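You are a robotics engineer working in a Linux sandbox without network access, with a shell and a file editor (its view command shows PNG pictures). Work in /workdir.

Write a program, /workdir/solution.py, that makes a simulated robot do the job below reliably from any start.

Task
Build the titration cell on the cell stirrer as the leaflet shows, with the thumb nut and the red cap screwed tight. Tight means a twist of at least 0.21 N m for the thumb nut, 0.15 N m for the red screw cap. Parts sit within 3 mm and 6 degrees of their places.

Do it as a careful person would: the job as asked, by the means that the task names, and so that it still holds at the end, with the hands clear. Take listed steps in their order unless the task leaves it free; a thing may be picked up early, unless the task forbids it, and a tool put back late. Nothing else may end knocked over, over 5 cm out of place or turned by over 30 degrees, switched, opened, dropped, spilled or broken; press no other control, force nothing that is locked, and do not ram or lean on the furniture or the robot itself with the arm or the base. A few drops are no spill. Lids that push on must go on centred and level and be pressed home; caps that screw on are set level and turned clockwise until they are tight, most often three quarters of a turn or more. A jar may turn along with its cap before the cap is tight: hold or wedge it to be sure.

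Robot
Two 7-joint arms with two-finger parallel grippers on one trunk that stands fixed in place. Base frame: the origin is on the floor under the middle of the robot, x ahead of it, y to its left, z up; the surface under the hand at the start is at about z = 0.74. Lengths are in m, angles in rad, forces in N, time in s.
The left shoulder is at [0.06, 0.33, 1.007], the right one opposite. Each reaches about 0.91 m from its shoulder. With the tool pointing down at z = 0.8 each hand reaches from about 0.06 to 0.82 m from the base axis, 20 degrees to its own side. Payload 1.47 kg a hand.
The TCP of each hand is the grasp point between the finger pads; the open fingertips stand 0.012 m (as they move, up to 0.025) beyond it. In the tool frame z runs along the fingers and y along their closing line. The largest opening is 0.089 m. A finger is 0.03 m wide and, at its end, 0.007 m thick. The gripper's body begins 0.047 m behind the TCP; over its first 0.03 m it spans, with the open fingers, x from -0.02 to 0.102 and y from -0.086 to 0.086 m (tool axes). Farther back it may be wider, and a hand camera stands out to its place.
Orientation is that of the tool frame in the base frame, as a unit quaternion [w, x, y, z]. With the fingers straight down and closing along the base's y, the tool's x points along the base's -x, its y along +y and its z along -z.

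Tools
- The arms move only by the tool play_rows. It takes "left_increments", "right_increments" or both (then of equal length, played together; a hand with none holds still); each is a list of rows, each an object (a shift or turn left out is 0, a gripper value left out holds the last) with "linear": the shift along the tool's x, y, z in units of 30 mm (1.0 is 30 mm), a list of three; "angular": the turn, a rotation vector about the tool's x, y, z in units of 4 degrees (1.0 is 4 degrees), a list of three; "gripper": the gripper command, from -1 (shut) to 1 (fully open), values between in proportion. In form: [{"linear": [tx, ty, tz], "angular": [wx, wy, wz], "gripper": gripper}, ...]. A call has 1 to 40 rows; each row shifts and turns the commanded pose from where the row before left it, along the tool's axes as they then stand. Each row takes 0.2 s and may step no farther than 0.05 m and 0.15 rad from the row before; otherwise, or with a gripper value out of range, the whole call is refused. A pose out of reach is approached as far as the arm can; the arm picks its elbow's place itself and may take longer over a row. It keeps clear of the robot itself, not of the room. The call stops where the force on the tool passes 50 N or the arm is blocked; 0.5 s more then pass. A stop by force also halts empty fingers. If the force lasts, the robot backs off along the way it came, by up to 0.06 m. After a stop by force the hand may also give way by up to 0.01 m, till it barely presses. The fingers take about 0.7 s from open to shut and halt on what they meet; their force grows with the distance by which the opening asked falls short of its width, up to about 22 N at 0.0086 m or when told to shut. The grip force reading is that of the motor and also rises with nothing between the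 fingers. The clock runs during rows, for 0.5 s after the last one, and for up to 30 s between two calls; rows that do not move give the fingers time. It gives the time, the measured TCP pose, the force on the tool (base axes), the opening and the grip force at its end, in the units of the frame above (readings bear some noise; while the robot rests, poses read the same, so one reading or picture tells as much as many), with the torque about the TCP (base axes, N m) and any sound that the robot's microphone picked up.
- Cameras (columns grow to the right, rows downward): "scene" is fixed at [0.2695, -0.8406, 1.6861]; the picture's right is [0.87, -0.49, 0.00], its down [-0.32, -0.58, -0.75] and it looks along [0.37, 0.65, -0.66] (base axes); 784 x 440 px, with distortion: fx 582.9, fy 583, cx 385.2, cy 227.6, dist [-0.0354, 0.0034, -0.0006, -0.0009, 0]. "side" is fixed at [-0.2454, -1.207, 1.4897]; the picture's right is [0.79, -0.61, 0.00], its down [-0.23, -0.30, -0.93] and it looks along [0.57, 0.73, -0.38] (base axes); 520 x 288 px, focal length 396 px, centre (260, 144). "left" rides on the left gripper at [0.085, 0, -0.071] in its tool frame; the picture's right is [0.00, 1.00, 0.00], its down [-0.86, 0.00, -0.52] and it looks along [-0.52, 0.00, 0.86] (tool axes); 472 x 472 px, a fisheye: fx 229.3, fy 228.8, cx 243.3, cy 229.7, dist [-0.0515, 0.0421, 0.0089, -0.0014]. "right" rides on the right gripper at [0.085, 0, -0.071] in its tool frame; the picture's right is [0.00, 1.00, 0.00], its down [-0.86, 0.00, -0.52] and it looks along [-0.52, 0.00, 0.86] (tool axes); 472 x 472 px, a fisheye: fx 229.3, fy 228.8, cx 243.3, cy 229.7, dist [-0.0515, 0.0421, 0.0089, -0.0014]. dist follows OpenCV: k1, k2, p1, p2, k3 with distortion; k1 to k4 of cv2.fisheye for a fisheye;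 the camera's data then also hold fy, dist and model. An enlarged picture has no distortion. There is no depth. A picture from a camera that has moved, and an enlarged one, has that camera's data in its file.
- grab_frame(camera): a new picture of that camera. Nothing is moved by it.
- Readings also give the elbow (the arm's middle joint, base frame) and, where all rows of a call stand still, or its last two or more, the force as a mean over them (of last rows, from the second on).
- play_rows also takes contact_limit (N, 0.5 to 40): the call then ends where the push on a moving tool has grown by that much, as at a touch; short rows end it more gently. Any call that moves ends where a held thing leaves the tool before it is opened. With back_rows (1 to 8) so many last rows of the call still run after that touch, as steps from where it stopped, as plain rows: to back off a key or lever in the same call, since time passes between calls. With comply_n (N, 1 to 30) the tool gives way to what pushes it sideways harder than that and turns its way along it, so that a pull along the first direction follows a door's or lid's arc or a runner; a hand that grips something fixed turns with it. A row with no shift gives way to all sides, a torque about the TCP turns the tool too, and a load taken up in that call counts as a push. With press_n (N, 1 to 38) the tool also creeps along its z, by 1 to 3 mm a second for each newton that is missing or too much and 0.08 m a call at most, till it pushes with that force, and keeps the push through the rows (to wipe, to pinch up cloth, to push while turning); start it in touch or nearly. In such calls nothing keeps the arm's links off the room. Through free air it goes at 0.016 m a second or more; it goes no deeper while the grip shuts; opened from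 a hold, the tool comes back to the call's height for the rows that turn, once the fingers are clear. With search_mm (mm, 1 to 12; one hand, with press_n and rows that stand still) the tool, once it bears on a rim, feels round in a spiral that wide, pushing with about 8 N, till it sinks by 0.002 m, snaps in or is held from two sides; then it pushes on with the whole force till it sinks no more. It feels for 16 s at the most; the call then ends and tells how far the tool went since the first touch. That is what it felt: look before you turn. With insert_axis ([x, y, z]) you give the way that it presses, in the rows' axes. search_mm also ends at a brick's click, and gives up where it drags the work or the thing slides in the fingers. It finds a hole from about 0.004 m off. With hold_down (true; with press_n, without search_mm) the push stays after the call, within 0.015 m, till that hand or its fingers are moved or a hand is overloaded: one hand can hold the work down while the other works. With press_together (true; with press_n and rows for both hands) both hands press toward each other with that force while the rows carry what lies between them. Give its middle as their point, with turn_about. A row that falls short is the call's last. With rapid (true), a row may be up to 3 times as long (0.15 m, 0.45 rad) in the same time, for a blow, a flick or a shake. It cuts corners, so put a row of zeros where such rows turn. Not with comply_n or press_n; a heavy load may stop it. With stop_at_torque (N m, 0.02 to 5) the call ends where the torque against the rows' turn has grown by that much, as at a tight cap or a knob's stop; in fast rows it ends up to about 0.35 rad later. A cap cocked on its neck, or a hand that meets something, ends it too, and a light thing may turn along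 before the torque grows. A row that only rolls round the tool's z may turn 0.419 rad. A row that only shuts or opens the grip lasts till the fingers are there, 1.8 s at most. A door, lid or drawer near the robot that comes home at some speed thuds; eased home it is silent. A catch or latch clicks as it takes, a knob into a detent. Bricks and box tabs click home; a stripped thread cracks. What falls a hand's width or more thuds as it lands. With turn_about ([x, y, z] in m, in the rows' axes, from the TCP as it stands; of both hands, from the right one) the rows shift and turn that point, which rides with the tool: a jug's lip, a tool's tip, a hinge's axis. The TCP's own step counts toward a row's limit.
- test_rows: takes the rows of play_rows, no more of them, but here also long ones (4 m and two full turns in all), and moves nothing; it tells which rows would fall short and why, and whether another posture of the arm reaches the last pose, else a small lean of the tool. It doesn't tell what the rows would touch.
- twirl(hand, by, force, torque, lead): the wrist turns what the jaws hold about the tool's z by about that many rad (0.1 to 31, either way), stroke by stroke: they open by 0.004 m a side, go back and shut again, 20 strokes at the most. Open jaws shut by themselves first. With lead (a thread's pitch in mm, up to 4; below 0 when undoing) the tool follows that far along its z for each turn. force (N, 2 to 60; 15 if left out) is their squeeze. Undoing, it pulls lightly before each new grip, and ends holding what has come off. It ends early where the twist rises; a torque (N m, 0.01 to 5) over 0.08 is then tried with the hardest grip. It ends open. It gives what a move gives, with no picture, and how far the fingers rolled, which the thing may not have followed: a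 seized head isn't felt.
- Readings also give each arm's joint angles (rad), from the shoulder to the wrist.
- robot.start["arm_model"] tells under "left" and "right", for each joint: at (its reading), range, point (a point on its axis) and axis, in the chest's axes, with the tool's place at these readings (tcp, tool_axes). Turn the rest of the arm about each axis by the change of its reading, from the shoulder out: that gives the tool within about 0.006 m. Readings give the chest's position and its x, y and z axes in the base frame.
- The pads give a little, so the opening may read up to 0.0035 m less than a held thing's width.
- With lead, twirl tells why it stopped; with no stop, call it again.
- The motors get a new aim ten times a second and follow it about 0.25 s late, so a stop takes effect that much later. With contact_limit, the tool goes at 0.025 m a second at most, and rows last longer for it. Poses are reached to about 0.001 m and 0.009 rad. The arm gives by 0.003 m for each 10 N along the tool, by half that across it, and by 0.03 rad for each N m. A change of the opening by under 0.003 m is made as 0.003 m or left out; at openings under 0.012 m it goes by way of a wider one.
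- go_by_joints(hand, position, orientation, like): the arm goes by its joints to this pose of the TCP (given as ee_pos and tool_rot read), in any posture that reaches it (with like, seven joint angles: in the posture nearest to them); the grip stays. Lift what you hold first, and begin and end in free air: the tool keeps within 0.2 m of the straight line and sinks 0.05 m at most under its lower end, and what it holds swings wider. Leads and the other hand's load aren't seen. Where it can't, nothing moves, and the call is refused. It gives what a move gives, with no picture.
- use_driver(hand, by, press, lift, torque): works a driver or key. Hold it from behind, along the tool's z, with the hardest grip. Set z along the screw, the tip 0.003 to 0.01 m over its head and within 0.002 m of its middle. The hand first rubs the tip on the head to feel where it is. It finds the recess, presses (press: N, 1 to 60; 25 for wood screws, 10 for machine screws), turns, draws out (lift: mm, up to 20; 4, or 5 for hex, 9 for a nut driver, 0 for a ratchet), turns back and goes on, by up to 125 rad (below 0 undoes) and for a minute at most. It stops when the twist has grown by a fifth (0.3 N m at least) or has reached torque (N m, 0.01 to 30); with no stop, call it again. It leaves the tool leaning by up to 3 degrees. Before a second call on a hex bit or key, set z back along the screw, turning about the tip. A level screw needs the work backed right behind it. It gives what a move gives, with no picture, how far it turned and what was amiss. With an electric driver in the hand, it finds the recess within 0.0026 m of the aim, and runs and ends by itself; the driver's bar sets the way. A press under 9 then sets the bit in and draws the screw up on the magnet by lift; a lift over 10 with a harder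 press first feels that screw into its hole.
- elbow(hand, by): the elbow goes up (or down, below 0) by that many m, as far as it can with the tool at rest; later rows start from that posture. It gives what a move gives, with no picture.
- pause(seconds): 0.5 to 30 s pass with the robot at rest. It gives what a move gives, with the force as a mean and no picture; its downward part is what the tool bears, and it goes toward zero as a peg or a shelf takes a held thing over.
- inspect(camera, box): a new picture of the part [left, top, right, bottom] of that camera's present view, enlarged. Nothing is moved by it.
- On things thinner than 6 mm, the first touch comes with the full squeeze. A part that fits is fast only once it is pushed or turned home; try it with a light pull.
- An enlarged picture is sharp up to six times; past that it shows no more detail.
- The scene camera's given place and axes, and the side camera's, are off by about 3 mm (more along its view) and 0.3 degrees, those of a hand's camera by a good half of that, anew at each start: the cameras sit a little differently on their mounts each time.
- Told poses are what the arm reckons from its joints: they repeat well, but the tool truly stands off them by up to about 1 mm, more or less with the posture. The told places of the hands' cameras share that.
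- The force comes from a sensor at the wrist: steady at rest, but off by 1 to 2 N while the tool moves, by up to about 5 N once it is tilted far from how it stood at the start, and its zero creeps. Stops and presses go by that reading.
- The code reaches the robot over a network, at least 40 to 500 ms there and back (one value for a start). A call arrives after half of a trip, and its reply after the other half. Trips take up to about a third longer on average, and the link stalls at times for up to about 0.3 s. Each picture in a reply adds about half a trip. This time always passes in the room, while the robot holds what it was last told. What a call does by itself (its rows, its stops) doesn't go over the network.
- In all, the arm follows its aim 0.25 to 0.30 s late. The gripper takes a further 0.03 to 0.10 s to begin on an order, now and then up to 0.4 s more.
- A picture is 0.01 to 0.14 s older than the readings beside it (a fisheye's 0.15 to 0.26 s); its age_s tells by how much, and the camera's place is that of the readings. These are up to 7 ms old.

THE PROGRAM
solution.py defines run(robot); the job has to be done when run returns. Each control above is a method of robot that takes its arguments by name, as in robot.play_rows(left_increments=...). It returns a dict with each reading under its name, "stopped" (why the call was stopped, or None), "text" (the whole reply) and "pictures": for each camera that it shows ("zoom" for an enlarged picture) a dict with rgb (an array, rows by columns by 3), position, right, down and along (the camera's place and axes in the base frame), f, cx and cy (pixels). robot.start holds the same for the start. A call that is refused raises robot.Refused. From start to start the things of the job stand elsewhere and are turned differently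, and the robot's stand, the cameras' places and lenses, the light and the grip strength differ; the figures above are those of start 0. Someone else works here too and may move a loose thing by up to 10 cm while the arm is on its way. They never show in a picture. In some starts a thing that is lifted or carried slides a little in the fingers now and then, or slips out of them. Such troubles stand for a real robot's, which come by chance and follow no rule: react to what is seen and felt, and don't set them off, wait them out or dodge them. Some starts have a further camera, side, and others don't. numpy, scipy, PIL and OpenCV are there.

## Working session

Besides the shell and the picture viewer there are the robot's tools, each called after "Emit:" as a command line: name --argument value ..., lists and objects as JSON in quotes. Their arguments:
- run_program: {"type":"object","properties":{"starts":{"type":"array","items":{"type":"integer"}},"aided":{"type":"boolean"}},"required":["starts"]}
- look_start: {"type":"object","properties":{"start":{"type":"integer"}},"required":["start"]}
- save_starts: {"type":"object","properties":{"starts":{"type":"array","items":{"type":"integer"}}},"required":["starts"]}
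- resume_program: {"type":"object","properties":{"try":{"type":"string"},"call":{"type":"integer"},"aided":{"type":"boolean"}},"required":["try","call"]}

Start 0 reads:
time_s: 0.0
left_ee_pos: [0.4407, 0.1408, 1.0565]
left_tool_rot: [0.0, 0.0, 1.0, 0.0]
left_wrist_force: [0.0, 0.0, 0.0]
left_wrist_torque: [0.0, 0.0, 0.0]
left_width: 0.0888
left_finger_force: 0.0
left_joint angles: [0.822, -0.195, -0.325, 1.981, -0.065, 1.346, -2.625]
left_elbow: [0.0669, 0.3469, 1.3039]
right_ee_pos: [0.4048, -0.2248, 1.0927]
right_tool_rot: [0.001, 0.0, 1.0, -0.001]
right_wrist_force: [0.0, 0.0, 0.0]
right_wrist_torque: [0.0, 0.0, 0.0]
right_width: 0.0888
right_finger_force: 0.1
right_joint angles: [1.367, -0.621, -0.756, 2.047, -0.414, 1.573, -2.431]
right_elbow: [0.067, -0.4739, 1.2679]
chest position: [-0.0, 0.0, 1.007]
chest axes: [[1.0, 0.0004, 0.0], [-0.0004, 1.0, 0.0], [0.0, 0.0, 1.0]]
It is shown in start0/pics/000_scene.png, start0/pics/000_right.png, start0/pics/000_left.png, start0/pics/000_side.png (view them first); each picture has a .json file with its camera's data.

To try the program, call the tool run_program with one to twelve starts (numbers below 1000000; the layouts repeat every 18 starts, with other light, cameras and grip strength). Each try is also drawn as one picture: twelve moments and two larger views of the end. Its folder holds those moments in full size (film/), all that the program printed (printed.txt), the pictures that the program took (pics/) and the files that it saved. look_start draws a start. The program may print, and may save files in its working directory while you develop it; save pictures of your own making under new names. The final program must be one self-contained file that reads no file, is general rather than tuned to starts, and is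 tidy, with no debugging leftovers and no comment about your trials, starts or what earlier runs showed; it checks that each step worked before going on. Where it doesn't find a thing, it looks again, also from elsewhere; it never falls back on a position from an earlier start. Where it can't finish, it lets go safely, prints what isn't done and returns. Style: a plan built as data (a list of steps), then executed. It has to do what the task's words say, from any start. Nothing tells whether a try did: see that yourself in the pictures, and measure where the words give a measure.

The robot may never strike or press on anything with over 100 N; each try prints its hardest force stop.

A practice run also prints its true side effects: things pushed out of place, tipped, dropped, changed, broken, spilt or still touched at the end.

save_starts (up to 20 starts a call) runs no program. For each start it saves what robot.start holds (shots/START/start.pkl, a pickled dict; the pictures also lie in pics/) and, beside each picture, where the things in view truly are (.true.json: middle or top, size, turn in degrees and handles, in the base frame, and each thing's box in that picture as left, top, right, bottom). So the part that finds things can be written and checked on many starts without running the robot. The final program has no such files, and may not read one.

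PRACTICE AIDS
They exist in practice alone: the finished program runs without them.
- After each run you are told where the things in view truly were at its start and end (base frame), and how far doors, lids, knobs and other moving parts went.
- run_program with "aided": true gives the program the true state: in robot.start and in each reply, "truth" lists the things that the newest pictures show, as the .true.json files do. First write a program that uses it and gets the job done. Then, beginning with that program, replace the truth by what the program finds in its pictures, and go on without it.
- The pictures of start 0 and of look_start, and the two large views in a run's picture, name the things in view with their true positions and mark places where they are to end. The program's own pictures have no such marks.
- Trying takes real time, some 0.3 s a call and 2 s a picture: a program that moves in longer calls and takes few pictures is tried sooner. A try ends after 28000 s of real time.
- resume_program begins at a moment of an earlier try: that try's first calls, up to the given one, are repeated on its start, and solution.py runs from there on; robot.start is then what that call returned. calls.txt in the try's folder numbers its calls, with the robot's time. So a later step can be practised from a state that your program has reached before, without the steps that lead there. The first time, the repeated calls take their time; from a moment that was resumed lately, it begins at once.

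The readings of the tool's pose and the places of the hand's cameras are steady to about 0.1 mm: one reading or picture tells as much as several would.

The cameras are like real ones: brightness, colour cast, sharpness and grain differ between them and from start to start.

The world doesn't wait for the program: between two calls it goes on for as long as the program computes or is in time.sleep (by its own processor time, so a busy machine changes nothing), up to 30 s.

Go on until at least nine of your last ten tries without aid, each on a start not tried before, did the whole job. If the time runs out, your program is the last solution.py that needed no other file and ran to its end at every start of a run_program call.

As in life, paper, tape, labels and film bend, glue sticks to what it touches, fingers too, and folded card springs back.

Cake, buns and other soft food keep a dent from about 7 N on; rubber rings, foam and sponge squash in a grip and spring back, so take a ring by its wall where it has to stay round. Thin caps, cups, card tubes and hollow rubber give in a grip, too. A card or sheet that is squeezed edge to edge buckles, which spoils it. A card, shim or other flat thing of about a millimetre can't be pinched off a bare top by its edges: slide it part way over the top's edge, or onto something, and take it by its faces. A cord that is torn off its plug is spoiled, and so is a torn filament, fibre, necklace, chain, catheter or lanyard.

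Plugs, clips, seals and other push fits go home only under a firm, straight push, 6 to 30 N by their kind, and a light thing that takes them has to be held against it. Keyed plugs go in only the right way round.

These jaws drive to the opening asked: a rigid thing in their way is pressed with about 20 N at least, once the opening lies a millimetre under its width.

```bash
cd /workdir; ls -laR . | head -50; cat start0/pics/*.json; nproc; free -g; python3 -V
```

```text
.:
total 16
drwxr-xr-x  4 agent agent 4096 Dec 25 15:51 .
drwxr-xr-x 22 root  root  4096 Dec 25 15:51 ..
drwxr-xr-x  2 agent agent 4096 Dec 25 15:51 pics
drwxr-xr-x  3 agent agent 4096 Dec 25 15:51 start0

./pics:
total 8
drwxr-xr-x 2 agent agent 4096 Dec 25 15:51 .
drwxr-xr-x 4 agent agent 4096 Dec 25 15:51 ..

./start0:
total 12
drwxr-xr-x 3 agent agent 4096 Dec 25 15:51 .
drwxr-xr-x 4 agent agent 4096 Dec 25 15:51 ..
drwxr-xr-x 2 agent agent 4096 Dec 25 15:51 pics

./start0/pics:
total 1352
drwxr-xr-x 2 agent agent   4096 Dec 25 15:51 .
drwxr-xr-x 3 agent agent   4096 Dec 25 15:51 ..
-rw-r--r-- 1 agent agent    271 Jan  1  1970 000_left.json
-rw-r--r-- 1 agent agent 264709 Jan  1  1970 000_left.png
-rw-r--r-- 1 agent agent    274 Jan  1  1970 000_right.json
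-rw-r--r-- 1 agent agent 293674 Jan  1  1970 000_right.png
-rw-r--r-- 1 agent agent    276 Jan  1  1970 000_scene.json
-rw-r--r-- 1 agent agent 544272 Jan  1  1970 000_scene.png
-rw-r--r-- 1 agent agent    197 Jan  1  1970 000_side.json
-rw-r--r-- 1 agent agent 251454 Jan  1  1970 000_side.png
{"position": [0.3537, 0.1412, 1.1281], "right": [-0.001, 1.0, 0.0013], "down": [0.8567, 0.0002, 0.5159], "along": [0.5159, 0.0016, -0.8567], "f": 229.3, "cx": 243.3, "cy": 229.7, "fy": 228.8, "dist": [-0.0515, 0.0421, 0.0089, -0.0014], "model": "fisheye", "age_s": 0.197}{"position": [0.319, -0.2259, 1.1634], "right": [-0.0009, 1.0, -0.0013], "down": [0.8561, 0.0014, 0.5168], "along": [0.5168, -0.0006, -0.8561], "f": 229.3, "cx": 243.3, "cy": 229.7, "fy": 228.8, "dist": [-0.0515, 0.0421, 0.0089, -0.0014], "model": "fisheye", "age_s": 0.171}{"position": [0.2695, -0.8406, 1.6861], "right": [0.8729, -0.4879, 0.0], "down": [-0.323, -0.578, -0.7494], "along": [0.3656, 0.6541, -0.6622], "f": 582.9, "cx": 385.2, "cy": 227.6, "fy": 583.0, "dist": [-0.0354, 0.0034, -0.0006, -0.0009, 0], "model": "radial", "age_s": 0.09}{"position": [-0.2454, -1.207, 1.4897], "right": [0.7899, -0.6132, 0.0], "down": [-0.2299, -0.2962, -0.927], "along": [0.5685, 0.7323, -0.375], "f": 395.6, "cx": 260.0, "cy": 144.0, "age_s": 0.119}2
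               total        used        free      shared  buff/cache   available
Mem:               3           0           3           0           0           3
Swap:              0           0           0
Python 3.13.15
```

View /workdir/start0/pics/000_scene.png

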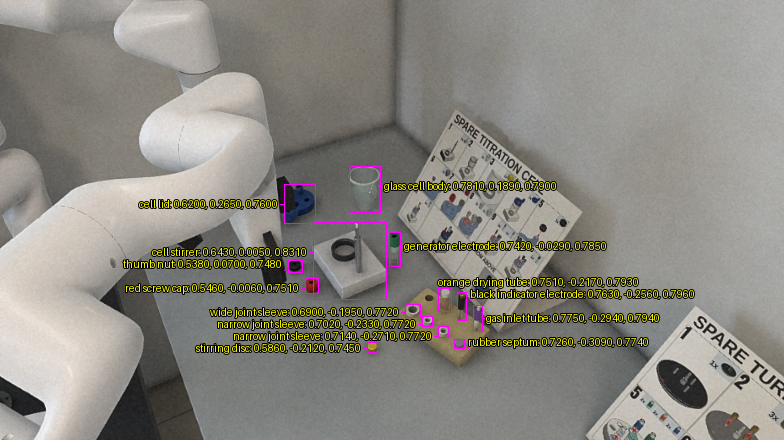

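View /workdir/start0/pics/000_right.png

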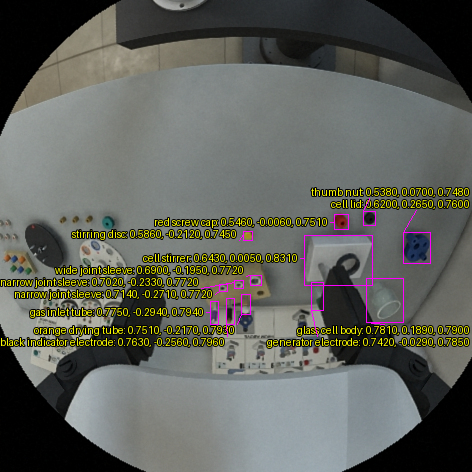

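View /workdir/start0/pics/000_left.png

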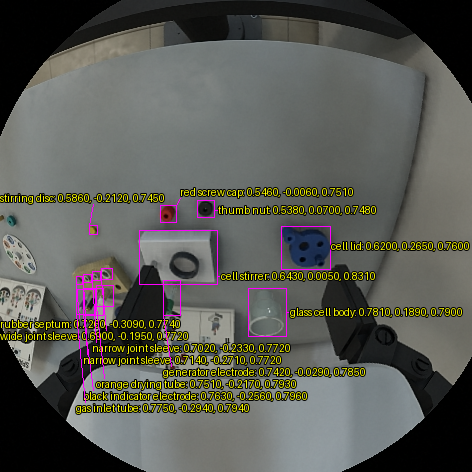

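View /workdir/start0/pics/000_side.png

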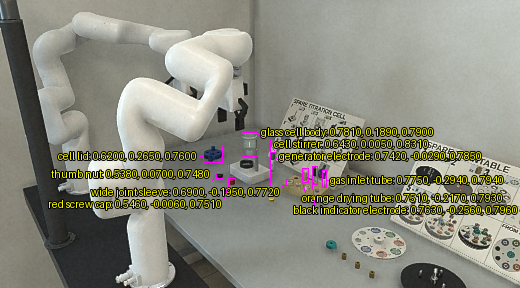

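Emit:
save_starts --starts '[0,1,2,3,4,5,6,7,8,9,10,11,12,13,14,15,16,17]'

```text
shots/0: start.pkl, pics/000_scene.true.json, pics/000_right.true.json, pics/000_left.true.json, pics/000_side.true.json
shots/1: start.pkl, pics/000_scene.true.json, pics/000_right.true.json, pics/000_left.true.json, pics/000_side.true.json
shots/2: start.pkl, pics/000_scene.true.json, pics/000_right.true.json, pics/000_left.true.json, pics/000_side.true.json
shots/3: start.pkl, pics/000_scene.true.json, pics/000_right.true.json, pics/000_left.true.json, pics/000_side.true.json
shots/4: start.pkl, pics/000_scene.true.json, pics/000_right.true.json, pics/000_left.true.json, pics/000_side.true.json
shots/5: start.pkl, pics/000_scene.true.json, pics/000_right.true.json, pics/000_left.true.json, pics/000_side.true.json
shots/6: start.pkl, pics/000_scene.true.json, pics/000_right.true.json, pics/000_left.true.json, pics/000_side.true.json
shots/7: start.pkl, pics/000_scene.true.json, pics/000_right.true.json, pics/000_left.true.json, pics/000_side.true.json
shots/8: start.pkl, pics/000_scene.true.json, pics/000_right.true.json, pics/000_left.true.json, pics/000_side.true.json
shots/9: start.pkl, pics/000_scene.true.json, pics/000_right.true.json, pics/000_left.true.json, pics/000_side.true.json
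shots/10: start.pkl, pics/000_scene.true.json, pics/000_right.true.json, pics/000_left.true.json, pics/000_side.true.json
shots/11: start.pkl, pics/000_scene.true.json, pics/000_right.true.json, pics/000_left.true.json, pics/000_side.true.json
shots/12: start.pkl, pics/000_scene.true.json, pics/000_right.true.json, pics/000_left.true.json, pics/000_side.true.json
shots/13: start.pkl, pics/000_scene.true.json, pics/000_right.true.json, pics/000_left.true.json, pics/000_side.true.json
shots/14: start.pkl, pics/000_scene.true.json, pics/000_right.true.json, pics/000_left.true.json, pics/000_side.true.json
shots/15: start.pkl, pics/000_scene.true.json, pics/000_right.true.json, pics/000_left.true.json, pics/000_side.true.json
shots/16: start.pkl, pics/000_scene.true.json, pics/000_right.true.json, pics/000_left.true.json, pics/000_side.true.json
shots/17: start.pkl, pics/000_scene.true.json, pics/000_right.true.json, pics/000_left.true.json, pics/000_side.true.json
```

```bash
cd /workdir; cat > solution.py <<'EOF'
import numpy as np
from PIL import Image
def run(robot):
    print({k:(v if k not in('pictures',) else list(v)) for k,v in robot.start.items()})
    for i,b in enumerate([[390,100,590,290],[400,105,520,200],[470,140,590,240],[395,170,510,260],[460,200,580,295],[275,160,410,305],[395,275,500,370],[280,175,330,230],[280,250,330,300]]):
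        r=robot.inspect(camera='scene',box=b)
        if i==0: print({k:(v if k not in('pictures',) else {a:{c:(d if c!='rgb' else d.shape) for c,d in x.items()} for a,x in v.items()}) for k,v in r.items()})
EOF
```

```text
(no output)
```

Emit:
run_program --starts '[0]' --aided true

```text
start 0: the program ran to its end; ended at 3 s after 9 calls; force stops 0; side effects: none; picture: runs/002_start0/film.png
truly, at the start (base frame, m): cell stirrer middle [0.643, 0.005, 0.831], turned -179.0 degrees; glass cell body middle [0.781, 0.189, 0.79], turned 23.0 degrees; stirring disc middle [0.586, -0.212, 0.745], turned -86.0 degrees; cell lid middle [0.62, 0.265, 0.76], turned 141.0 degrees; rubber septum middle [0.726, -0.309, 0.774], turned -73.0 degrees; wide joint sleeve middle [0.69, -0.195, 0.772], turned -73.0 degrees; narrow joint sleeve middle [0.702, -0.233, 0.772], turned -73.0 degrees; narrow joint sleeve middle [0.714, -0.271, 0.772], turned -73.0 degrees; generator electrode middle [0.742, -0.029, 0.785], turned -32.0 degrees; orange drying tube middle [0.751, -0.217, 0.793], turned -73.0 degrees; black indicator electrode middle [0.763, -0.256, 0.796], turned -73.0 degrees; gas inlet tube middle [0.775, -0.294, 0.794], turned -73.0 degrees; thumb nut middle [0.538, 0.07, 0.748], turned 145.0 degrees; red screw cap middle [0.546, -0.006, 0.751], turned -146.0 degrees
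truly, at the end (base frame, m): cell stirrer middle [0.643, 0.005, 0.831], turned -179.0 degrees; glass cell body middle [0.781, 0.189, 0.79], turned 23.0 degrees; stirring disc middle [0.586, -0.212, 0.745], turned -86.0 degrees; cell lid middle [0.62, 0.265, 0.76], turned 141.0 degrees; rubber septum middle [0.726, -0.309, 0.774], turned -73.0 degrees; wide joint sleeve middle [0.69, -0.195, 0.772], turned -73.0 degrees; narrow joint sleeve middle [0.702, -0.233, 0.772], turned -73.0 degrees; narrow joint sleeve middle [0.714, -0.271, 0.772], turned -73.0 degrees; generator electrode middle [0.742, -0.029, 0.785], turned -32.0 degrees; orange drying tube middle [0.751, -0.217, 0.793], turned -73.0 degrees; black indicator electrode middle [0.763, -0.256, 0.796], turned -73.0 degrees; gas inlet tube middle [0.775, -0.294, 0.794], turned -73.0 degrees; thumb nut middle [0.538, 0.07, 0.748], turned 145.0 degrees; red screw cap middle [0.546, -0.006, 0.751], turned -146.0 degrees
16, -1.0]]}}}
{'stopped': None, 'text': '2.32 times; it has an f, cx and cy of its own', '2.32 times; it has an f, cx and cy of its own': '', 'truth': [{'name': 'cell stirrer', 'centre': [0.643, 0.005, 0.831], 'size': [0.11, 0.15, 0.181], 'yaw': -179.0, 'tilt': 0, 'foot_top_z': [0.74, 0.921]}, {'name': 'glass cell body', 'centre': [0.781, 0.189, 0.79], 'size': [0.076, 0.074, 0.1], 'yaw': 23.0, 'tilt': 0, 'foot_top_z': [0.74, 0.84]}, {'name': 'stirring disc', 'centre': [0.586, -0.212, 0.745], 'size': [0.02, 0.02, 0.011], 'yaw': -86.0, 'tilt': 0, 'foot_top_z': [0.74, 0.751]}, {'name': 'cell lid', 'centre': [0.62, 0.265, 0.76], 'size': [0.087, 0.123, 0.041], 'yaw': 141.0, 'tilt': 0, 'foot_top_z': [0.74, 0.781]}, {'name': 'rubber septum', 'centre': [0.726, -0.309, 0.774], 'size': [0.017, 0.017, 0.015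], 'yaw': -73.0, 'tilt': 0, 'foot_top_z': [0.767, 0.782]}, {'name': 'wide joint sleeve', 'centre': [0.69, -0.195, 0.772], 'size': [0.027, 0.026, 0.021], 'yaw': -73.0, 'tilt': 0, 'foot_top_z': [0.762, 0.783]}, {'name': 'narrow joint sleeve', 'centre': [0.702, -0.233, 0.772], 'size': [0.019, 0.018, 0.021], 'yaw': -73.0, 'tilt': 0, 'foot_top_z': [0.762, 0.783]}, {'name': 'narrow joint sleeve', 'centre': [0.714, -0.271, 0.772], 'size': [0.019, 0.018, 0.021], 'yaw': -73.0, 'tilt': 0, 'foot_top_z': [0.762, 0.783]}, {'name': 'generator electrode', 'centre': [0.742, -0.029, 0.785], 'size': [0.024, 0.024, 0.09], 'yaw': -32.0, 'tilt': 0, 'foot_top_z': [0.74, 0.83]}, {'name': 'orange drying tube', 'centre': [0.751, -0.217, 0.793], 'size': [0.022, 0.022, 0.062], 'yaw': -73.0, 'tilt': 0, 'foot_top_z': [0.762, 0.824]}, {'name': 'black indicator electrode', 'centre': [0.763, -0.256, 0.796], 'size': [0.015, 0.015, 0.104], 'yaw': -73.0, 'tilt': 0, 'foot_top_z': [0.744, 0.848]}, {'name': 'gas inlet tube', 'centre': [0.775, -0.294, 0.794], 'size': [0.015, 0.015, 0.1], 'yaw': -73.0, 'tilt': 0, 'foot_top_z': [0.744, 0.844]}, {'name': 'thumb nut', 'centre': [0.538, 0.07, 0.748], 'size': [0.028, 0.027, 0.016], 'yaw': 145.0, 'tilt': 0, 'foot_top_z': [0.74, 0.756]}, {'name': 'red screw cap', 'centre': [0.546, -0.006, 0.751], 'size': [0.027, 0.027, 0.022], 'yaw': -146.0, 'tilt': 0, 'foot_top_z': [0.74, 0.761]}], 'pictures': {'zoom': {'position': array([ 0.2695, -0.8406,  1.6861]), 'right': array([ 0.8729, -0.4879,  0.    ]), 'down': array([-0.323 , -0.578 , -0.7494]), 'along': array([ 0.3656,  0.6541, -0.6622]), 'f': 1351.9, 'cx': 147.1, 'cy': 297.6, 'age_s': 0.107, 'rgb': (443, 784, 3)}}}
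```

```bash
cd /workdir; ls -R runs | head -60; cat runs/002_start0/printed.txt | head -c 7000; cat runs/002_start0/calls.txt; cat shots/0/pics/000_scene.true.json; ls shots/*/pics | head -30
```

```text
runs:
002_start0

runs/002_start0:
calls.txt
film
film.png
pics
printed.txt
solution.py

runs/002_start0/film:
00_0s.png
01_0s.png
02_0s.png
03_0s.png
04_0s.png
05_0s.png
06_3s.png
07_3s.png
08_3s.png
09_3s.png
10_3s.png
11_3s.png

runs/002_start0/pics:
000_left.json
000_left.png
000_right.json
000_right.png
000_scene.json
000_scene.png
000_side.json
000_side.png
001_zoom.json
001_zoom.png
002_zoom.json
002_zoom.png
003_zoom.json
003_zoom.png
004_zoom.json
004_zoom.png
005_zoom.json
005_zoom.png
006_zoom.json
006_zoom.png
007_zoom.json
007_zoom.png
008_zoom.json
008_zoom.png
009_zoom.json
009_zoom.png
{'stopped': None, 'text': 'time_s: 0.0\nleft_ee_pos: [0.4407, 0.1408, 1.0565]\nleft_tool_rot: [0.0, 0.0, 1.0, 0.0]\nleft_wrist_force: [0.0, 0.0, 0.0]\nleft_wrist_torque: [0.0, 0.0, 0.0]\nleft_width: 0.0888\nleft_finger_force: 0.0\nleft_joint angles: [0.822, -0.195, -0.325, 1.981, -0.065, 1.346, -2.625]\nleft_elbow: [0.0669, 0.3469, 1.3039]\nright_ee_pos: [0.4048, -0.2248, 1.0927]\nright_tool_rot: [0.001, 0.0, 1.0, -0.001]\nright_wrist_force: [0.0, 0.0, 0.0]\nright_wrist_torque: [0.0, 0.0, 0.0]\nright_width: 0.0888\nright_finger_force: 0.1\nright_joint angles: [1.367, -0.621, -0.756, 2.047, -0.414, 1.573, -2.431]\nright_elbow: [0.067, -0.4739, 1.2679]\nchest position: [-0.0, 0.0, 1.007]\nchest axes: [[1.0, 0.0004, 0.0], [-0.0004, 1.0, 0.0], [0.0, 0.0, 1.0]]', 'time_s': 0.0, 'left_ee_pos': [0.4407, 0.1408, 1.0565], 'left_tool_rot': [0.0, 0.0, 1.0, 0.0], 'left_wrist_force': [0.0, 0.0, 0.0], 'left_wrist_torque': [0.0, 0.0, 0.0], 'left_width': 0.0888, 'left_finger_force': 0.0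, 'left_joint angles': [0.822, -0.195, -0.325, 1.981, -0.065, 1.346, -2.625], 'left_elbow': [0.0669, 0.3469, 1.3039], 'right_ee_pos': [0.4048, -0.2248, 1.0927], 'right_tool_rot': [0.001, 0.0, 1.0, -0.001], 'right_wrist_force': [0.0, 0.0, 0.0], 'right_wrist_torque': [0.0, 0.0, 0.0], 'right_width': 0.0888, 'right_finger_force': 0.1, 'right_joint angles': [1.367, -0.621, -0.756, 2.047, -0.414, 1.573, -2.431], 'right_elbow': [0.067, -0.4739, 1.2679], 'chest position': [-0.0, 0.0, 1.007], 'chest axes': [[1.0, 0.0004, 0.0], [-0.0004, 1.0, 0.0], [0.0, 0.0, 1.0]], 'truth': [{'name': 'cell stirrer', 'centre': [0.643, 0.005, 0.831], 'size': [0.11, 0.15, 0.181], 'yaw': -179.0, 'tilt': 0, 'foot_top_z': [0.74, 0.921]}, {'name': 'glass cell body', 'centre': [0.781, 0.189, 0.79], 'size': [0.076, 0.074, 0.1], 'yaw': 23.0, 'tilt': 0, 'foot_top_z': [0.74, 0.84]}, {'name': 'stirring disc', 'centre': [0.586, -0.212, 0.745], 'size': [0.02, 0.02, 0.011], 'yaw': -86.0, 'tilt': 0, 'foot_top_z': [0.74, 0.751]}, {'name': 'cell lid', 'centre': [0.62, 0.265, 0.76], 'size': [0.087, 0.123, 0.041], 'yaw': 141.0, 'tilt': 0, 'foot_top_z': [0.74, 0.781]}, {'name': 'rubber septum', 'centre': [0.726, -0.309, 0.774], 'size': [0.017, 0.017, 0.015], 'yaw': -73.0, 'tilt': 0, 'foot_top_z': [0.767, 0.782]}, {'name': 'wide joint sleeve', 'centre': [0.69, -0.195, 0.772], 'size': [0.027, 0.026, 0.021], 'yaw': -73.0, 'tilt': 0, 'foot_top_z': [0.762, 0.783]}, {'name': 'narrow joint sleeve', 'centre': [0.702, -0.233, 0.772], 'size': [0.019, 0.018, 0.021], 'yaw': -73.0, 'tilt': 0, 'foot_top_z': [0.762, 0.783]}, {'name': 'narrow joint sleeve', 'centre': [0.714, -0.271, 0.772], 'size': [0.019, 0.018, 0.021], 'yaw': -73.0, 'tilt': 0, 'foot_top_z': [0.762, 0.783]}, {'name': 'generator electrode', 'centre': [0.742, -0.029,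 0.785], 'size': [0.024, 0.024, 0.09], 'yaw': -32.0, 'tilt': 0, 'foot_top_z': [0.74, 0.83]}, {'name': 'orange drying tube', 'centre': [0.751, -0.217, 0.793], 'size': [0.022, 0.022, 0.062], 'yaw': -73.0, 'tilt': 0, 'foot_top_z': [0.762, 0.824]}, {'name': 'black indicator electrode', 'centre': [0.763, -0.256, 0.796], 'size': [0.015, 0.015, 0.104], 'yaw': -73.0, 'tilt': 0, 'foot_top_z': [0.744, 0.848]}, {'name': 'gas inlet tube', 'centre': [0.775, -0.294, 0.794], 'size': [0.015, 0.015, 0.1], 'yaw': -73.0, 'tilt': 0, 'foot_top_z': [0.744, 0.844]}, {'name': 'thumb nut', 'centre': [0.538, 0.07, 0.748], 'size': [0.028, 0.027, 0.016], 'yaw': 145.0, 'tilt': 0, 'foot_top_z': [0.74, 0.756]}, {'name': 'red screw cap', 'centre': [0.546, -0.006, 0.751], 'size': [0.027, 0.027, 0.022], 'yaw': -146.0, 'tilt': 0, 'foot_top_z': [0.74, 0.761]}], 'pictures': ['scene', 'right', 'left', 'side'], 'arm_model': {'left': {'at': [0.82135, -0.19478, -0.32428, 1.98095, -0.06423, 1.346, -2.6241], 'range': [[-3.05433, 3.05433], [-2.02458, 2.05949], [-3.05433, 3.05433], [-0.05236, 3.15905], [-3.05433, 3.05433], [-1.65806, 3.10669], [-3.05433, 3.05433]], 'point': [[0.06, 0.33, 0.0], [0.06, 0.33, 0.0], [0.0214, 0.3715, 0.2875], [0.0669, 0.3472, 0.2971], [0.3745, 0.1779, 0.2961], [0.3745, 0.1779, 0.2961], [0.4406, 0.1404, 0.1992]], 'axis': [[0.0, 0.0, -1.0], [0.7321, 0.6812, 0.0], [0.1319, -0.1418, -0.9811], [0.4811, 0.8745, -0.0617], [-0.8474, 0.4819, 0.2229], [0.4945, 0.8692, 0.001], [-0.0005, -0.0008, 1.0]], 'slides': [False, False, False, False, False, False, False], 'tcp': [0.4407, 0.1405, 0.0494], 'tool_axes': [[-1.0, -0.0002, -0.0005], [-0.0002, 1.0, 0.0008], [0.0005, 0.0008, -1.0]]}, 'right': {'at': [1.36589, -0.62081, -0.75643, 2.04779, -0.41312, 1.57307, -2.43142], 'range': [[-3.05433, 3.05433],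 [-2.02458, 2.05949], [-3.05433, 3.05433], [-0.05236, 3.15905], [-3.05433, 3.05433], [-1.65806, 3.10669], [-3.05433, 3.05433]], 'point': [[0.06, -0.33, 0.0], [0.06, -0.33, 0.0], [0.0253, -0.4969, 0.2383], [0.0669, -0.4738, 0.2605], [0.3467, -0.2741, 0.3324], [0.3467, -0.2741, 0.3324], [0.4045, -0.2247, 0.2355]], 'axis': [[0.0, 0.0, 1.0], [-0.9791, 0.2034, 0.0], [-0.1184, -0.5696, 0.8134], [-0.5985, 0.6946, 0.3993], [0.7583, 0.6519, 0.0025], [-0.6519, 0.7583, -0.0023], [0.0017, -0.0016, -1.0]], 'slides': [False, False, False, False, False, False, False], 'tcp': [0.4047, -0.225, 0.0857], 'tool_axes': [[-1.0, 0.0001, -0.0017], [0.0001, 1.0, -0.0016], [0.0017, -0.0016, -1.0]]}}}
{'stopped': None, 'text': '2.32 times; it has an f, cx and cy of its own', '2.32 times; it has an f, cx and cy of its own': '', 'truth': [{'name': 'cell stirrer', 'centre': [0.643, 0.005, 0.831], 'size': [0.11, 0.15, 0.181], 'yaw': -179.0, 'tilt': 0, 'foot_top_z': [0.74, 0.921]}, {'name': 'glass cell body', 'centre': [0.781, 0.189, 0.79], 'size': [0.076, 0.074, 0.1], 'yaw': 23.0, 'tilt': 0, 'foot_top_z': [0.74, 0.84]}, {'name': 'stirring disc', 'centre': [0.586, -0.212, 0.745], 'size': [0.02, 0.02, 0.011], 'yaw': -86.0, 'tilt': 0, 'foot_top_z': [0.74, 0.751]}, {'name': 'cell lid', 'centre': [0.62, 0.265, 0.76], 'size': [0.087, 0.123, 0.041], 'yaw': 141.0, 'tilt': 0, 'foot_top_z': [0.74, 0.781]}, {'name': 'rubber septum', 'centre': [0.726, -0.309, 0.774], 'size': [0.017, 0.017, 0.015], 'yaw': -73.0, 'tilt': 0, 'foot_top_z': [0.767, 0.782]}, {'name': 'wide joint sleeve', 'centre': [0.69, -0.195, 0.772], 'size': [0.027, 0.026, 0.021], 'yaw': -73.0, 'tilt': 0, 'foot_top_z': [0.762, 0.783]}, {'name': 'narrow joint sleeve', 'centre': [0.702, -0.233, 0.772], 'size': [0.019, 0.018, 0.021], 'yaw': -73.0, 'tilt':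 0, 'foot_top_z': [0.762, 0.783]}, {'name': 'narrow joint sleeve', 'centre': [0.714, -0.271, 0.772], 'size': [0.019, 0.018, 0.021], 'yaw': -73.0, 'tilt': 0, 'foot_top_z': [0.762, 0.783]}, {'name': 'generator electrode', 'centre': [0.742, -0.029, 0.785], 'size': [0.024, 0.024, 0.09], 'yaw': -32.0, 'tilt': 0, 'foot_top_z': [0.74, 0.83]}, {'name': 'orange drying tube', 'centre': [0.751, -0.217, 0.793], 'size': [0.022, 0.022, 0.062], 'yaw': -73.0, 'tilt': 0, 'foot_top_z': [0.762, 0.824]}, {'name': 'black indicator electrode', 'centre': [0.763, -0.256, 0.796], 'size': [0.015, 0.015, 0.104], 'yaw': -73.0, 'til1 0.3 s inspect
2 0.7 s inspect
3 1.0 s inspect
4 1.2 s inspect
5 1.6 s inspect
6 1.9 s inspect
7 2.2 s inspect
8 2.5 s inspect
9 2.8 s inspect
{"time_s": 0.0, "things": [{"name": "cell stirrer", "centre": [0.643, 0.005, 0.831], "size": [0.11, 0.15, 0.181], "yaw": -179.0, "tilt": 0, "foot_top_z": [0.74, 0.921], "box": [313, 222, 386, 299]}, {"name": "glass cell body", "centre": [0.781, 0.189, 0.79], "size": [0.076, 0.074, 0.1], "yaw": 23.0, "tilt": 0, "foot_top_z": [0.74, 0.84], "box": [349, 166, 380, 212]}, {"name": "stirring disc", "centre": [0.586, -0.212, 0.745], "size": [0.02, 0.02, 0.011], "yaw": -86.0, "tilt": 0, "foot_top_z": [0.74, 0.751], "box": [367, 342, 377, 352]}, {"name": "cell lid", "centre": [0.62, 0.265, 0.76], "size": [0.087, 0.123, 0.041], "yaw": 141.0, "tilt": 0, "foot_top_z": [0.74, 0.781], "box": [284, 184, 315, 223]}, {"name": "rubber septum", "centre": [0.726, -0.309, 0.774], "size": [0.017, 0.017, 0.015], "yaw": -73.0, "tilt": 0, "foot_top_z": [0.767, 0.782], "box": [454, 339, 464, 348]}, {"name": "wide joint sleeve", "centre": [0.69, -0.195, 0.772], "size": [0.027, 0.026, 0.021], "yaw": -73.0, "tilt": 0, "foot_top_z": [0.762, 0.783], "box": [405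, 304, 420, 317]}, {"name": "narrow joint sleeve", "centre": [0.702, -0.233, 0.772], "size": [0.019, 0.018, 0.021], "yaw": -73.0, "tilt": 0, "foot_top_z": [0.762, 0.783], "box": [422, 316, 432, 326]}, {"name": "narrow joint sleeve", "centre": [0.714, -0.271, 0.772], "size": [0.019, 0.018, 0.021], "yaw": -73.0, "tilt": 0, "foot_top_z": [0.762, 0.783], "box": [438, 326, 448, 337]}, {"name": "generator electrode", "centre": [0.742, -0.029, 0.785], "size": [0.024, 0.024, 0.09], "yaw": -32.0, "tilt": 0, "foot_top_z": [0.74, 0.83], "box": [389, 232, 400, 266]}, {"name": "orange drying tube", "centre": [0.751, -0.217, 0.793], "size": [0.022, 0.022, 0.062], "yaw": -73.0, "tilt": 0, "foot_top_z": [0.762, 0.824], "box": [438, 288, 451, 311]}, {"name": "black indicator electrode", "centre": [0.763, -0.256, 0.796], "size": [0.015, 0.015, 0.104], "yaw": -73.0, "tilt": 0, "foot_top_z": [0.744, 0.848], "box": [457, 292, 466, 320]}, {"name": "gas inlet tube", "centre": [0.775, -0.294, 0.794], "size": [0.015, 0.015, 0.1], "yaw": -73.0, "tilt": 0, "foot_top_z": [0.744, 0.844], "box": [473, 305, 482, 331]}, {"name": "thumb nut", "centre": [0.538, 0.07, 0.748], "size": [0.028, 0.027, 0.016], "yaw": 145.0, "tilt": 0, "foot_top_z": [0.74, 0.756], "box": [288, 260, 302, 272]}, {"name": "red screw cap", "centre": [0.546, -0.006, 0.751], "size": [0.027, 0.027, 0.022], "yaw": -146.0, "tilt": 0, "foot_top_z": [0.74, 0.761], "box": [305, 278, 318, 293]}]}shots/0/pics:
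000_left.json
000_left.png
000_left.true.json
000_right.json
000_right.png
000_right.true.json
000_scene.json
000_scene.png
000_scene.true.json
000_side.json
000_side.png
000_side.true.json

shots/1/pics:
000_left.json
000_left.png
000_left.true.json
000_right.json
000_right.png
000_right.true.json
000_scene.json
000_scene.png
000_scene.true.json
000_side.json
000_side.png
000_side.true.json

shots/10/pics:
000_left.json
```

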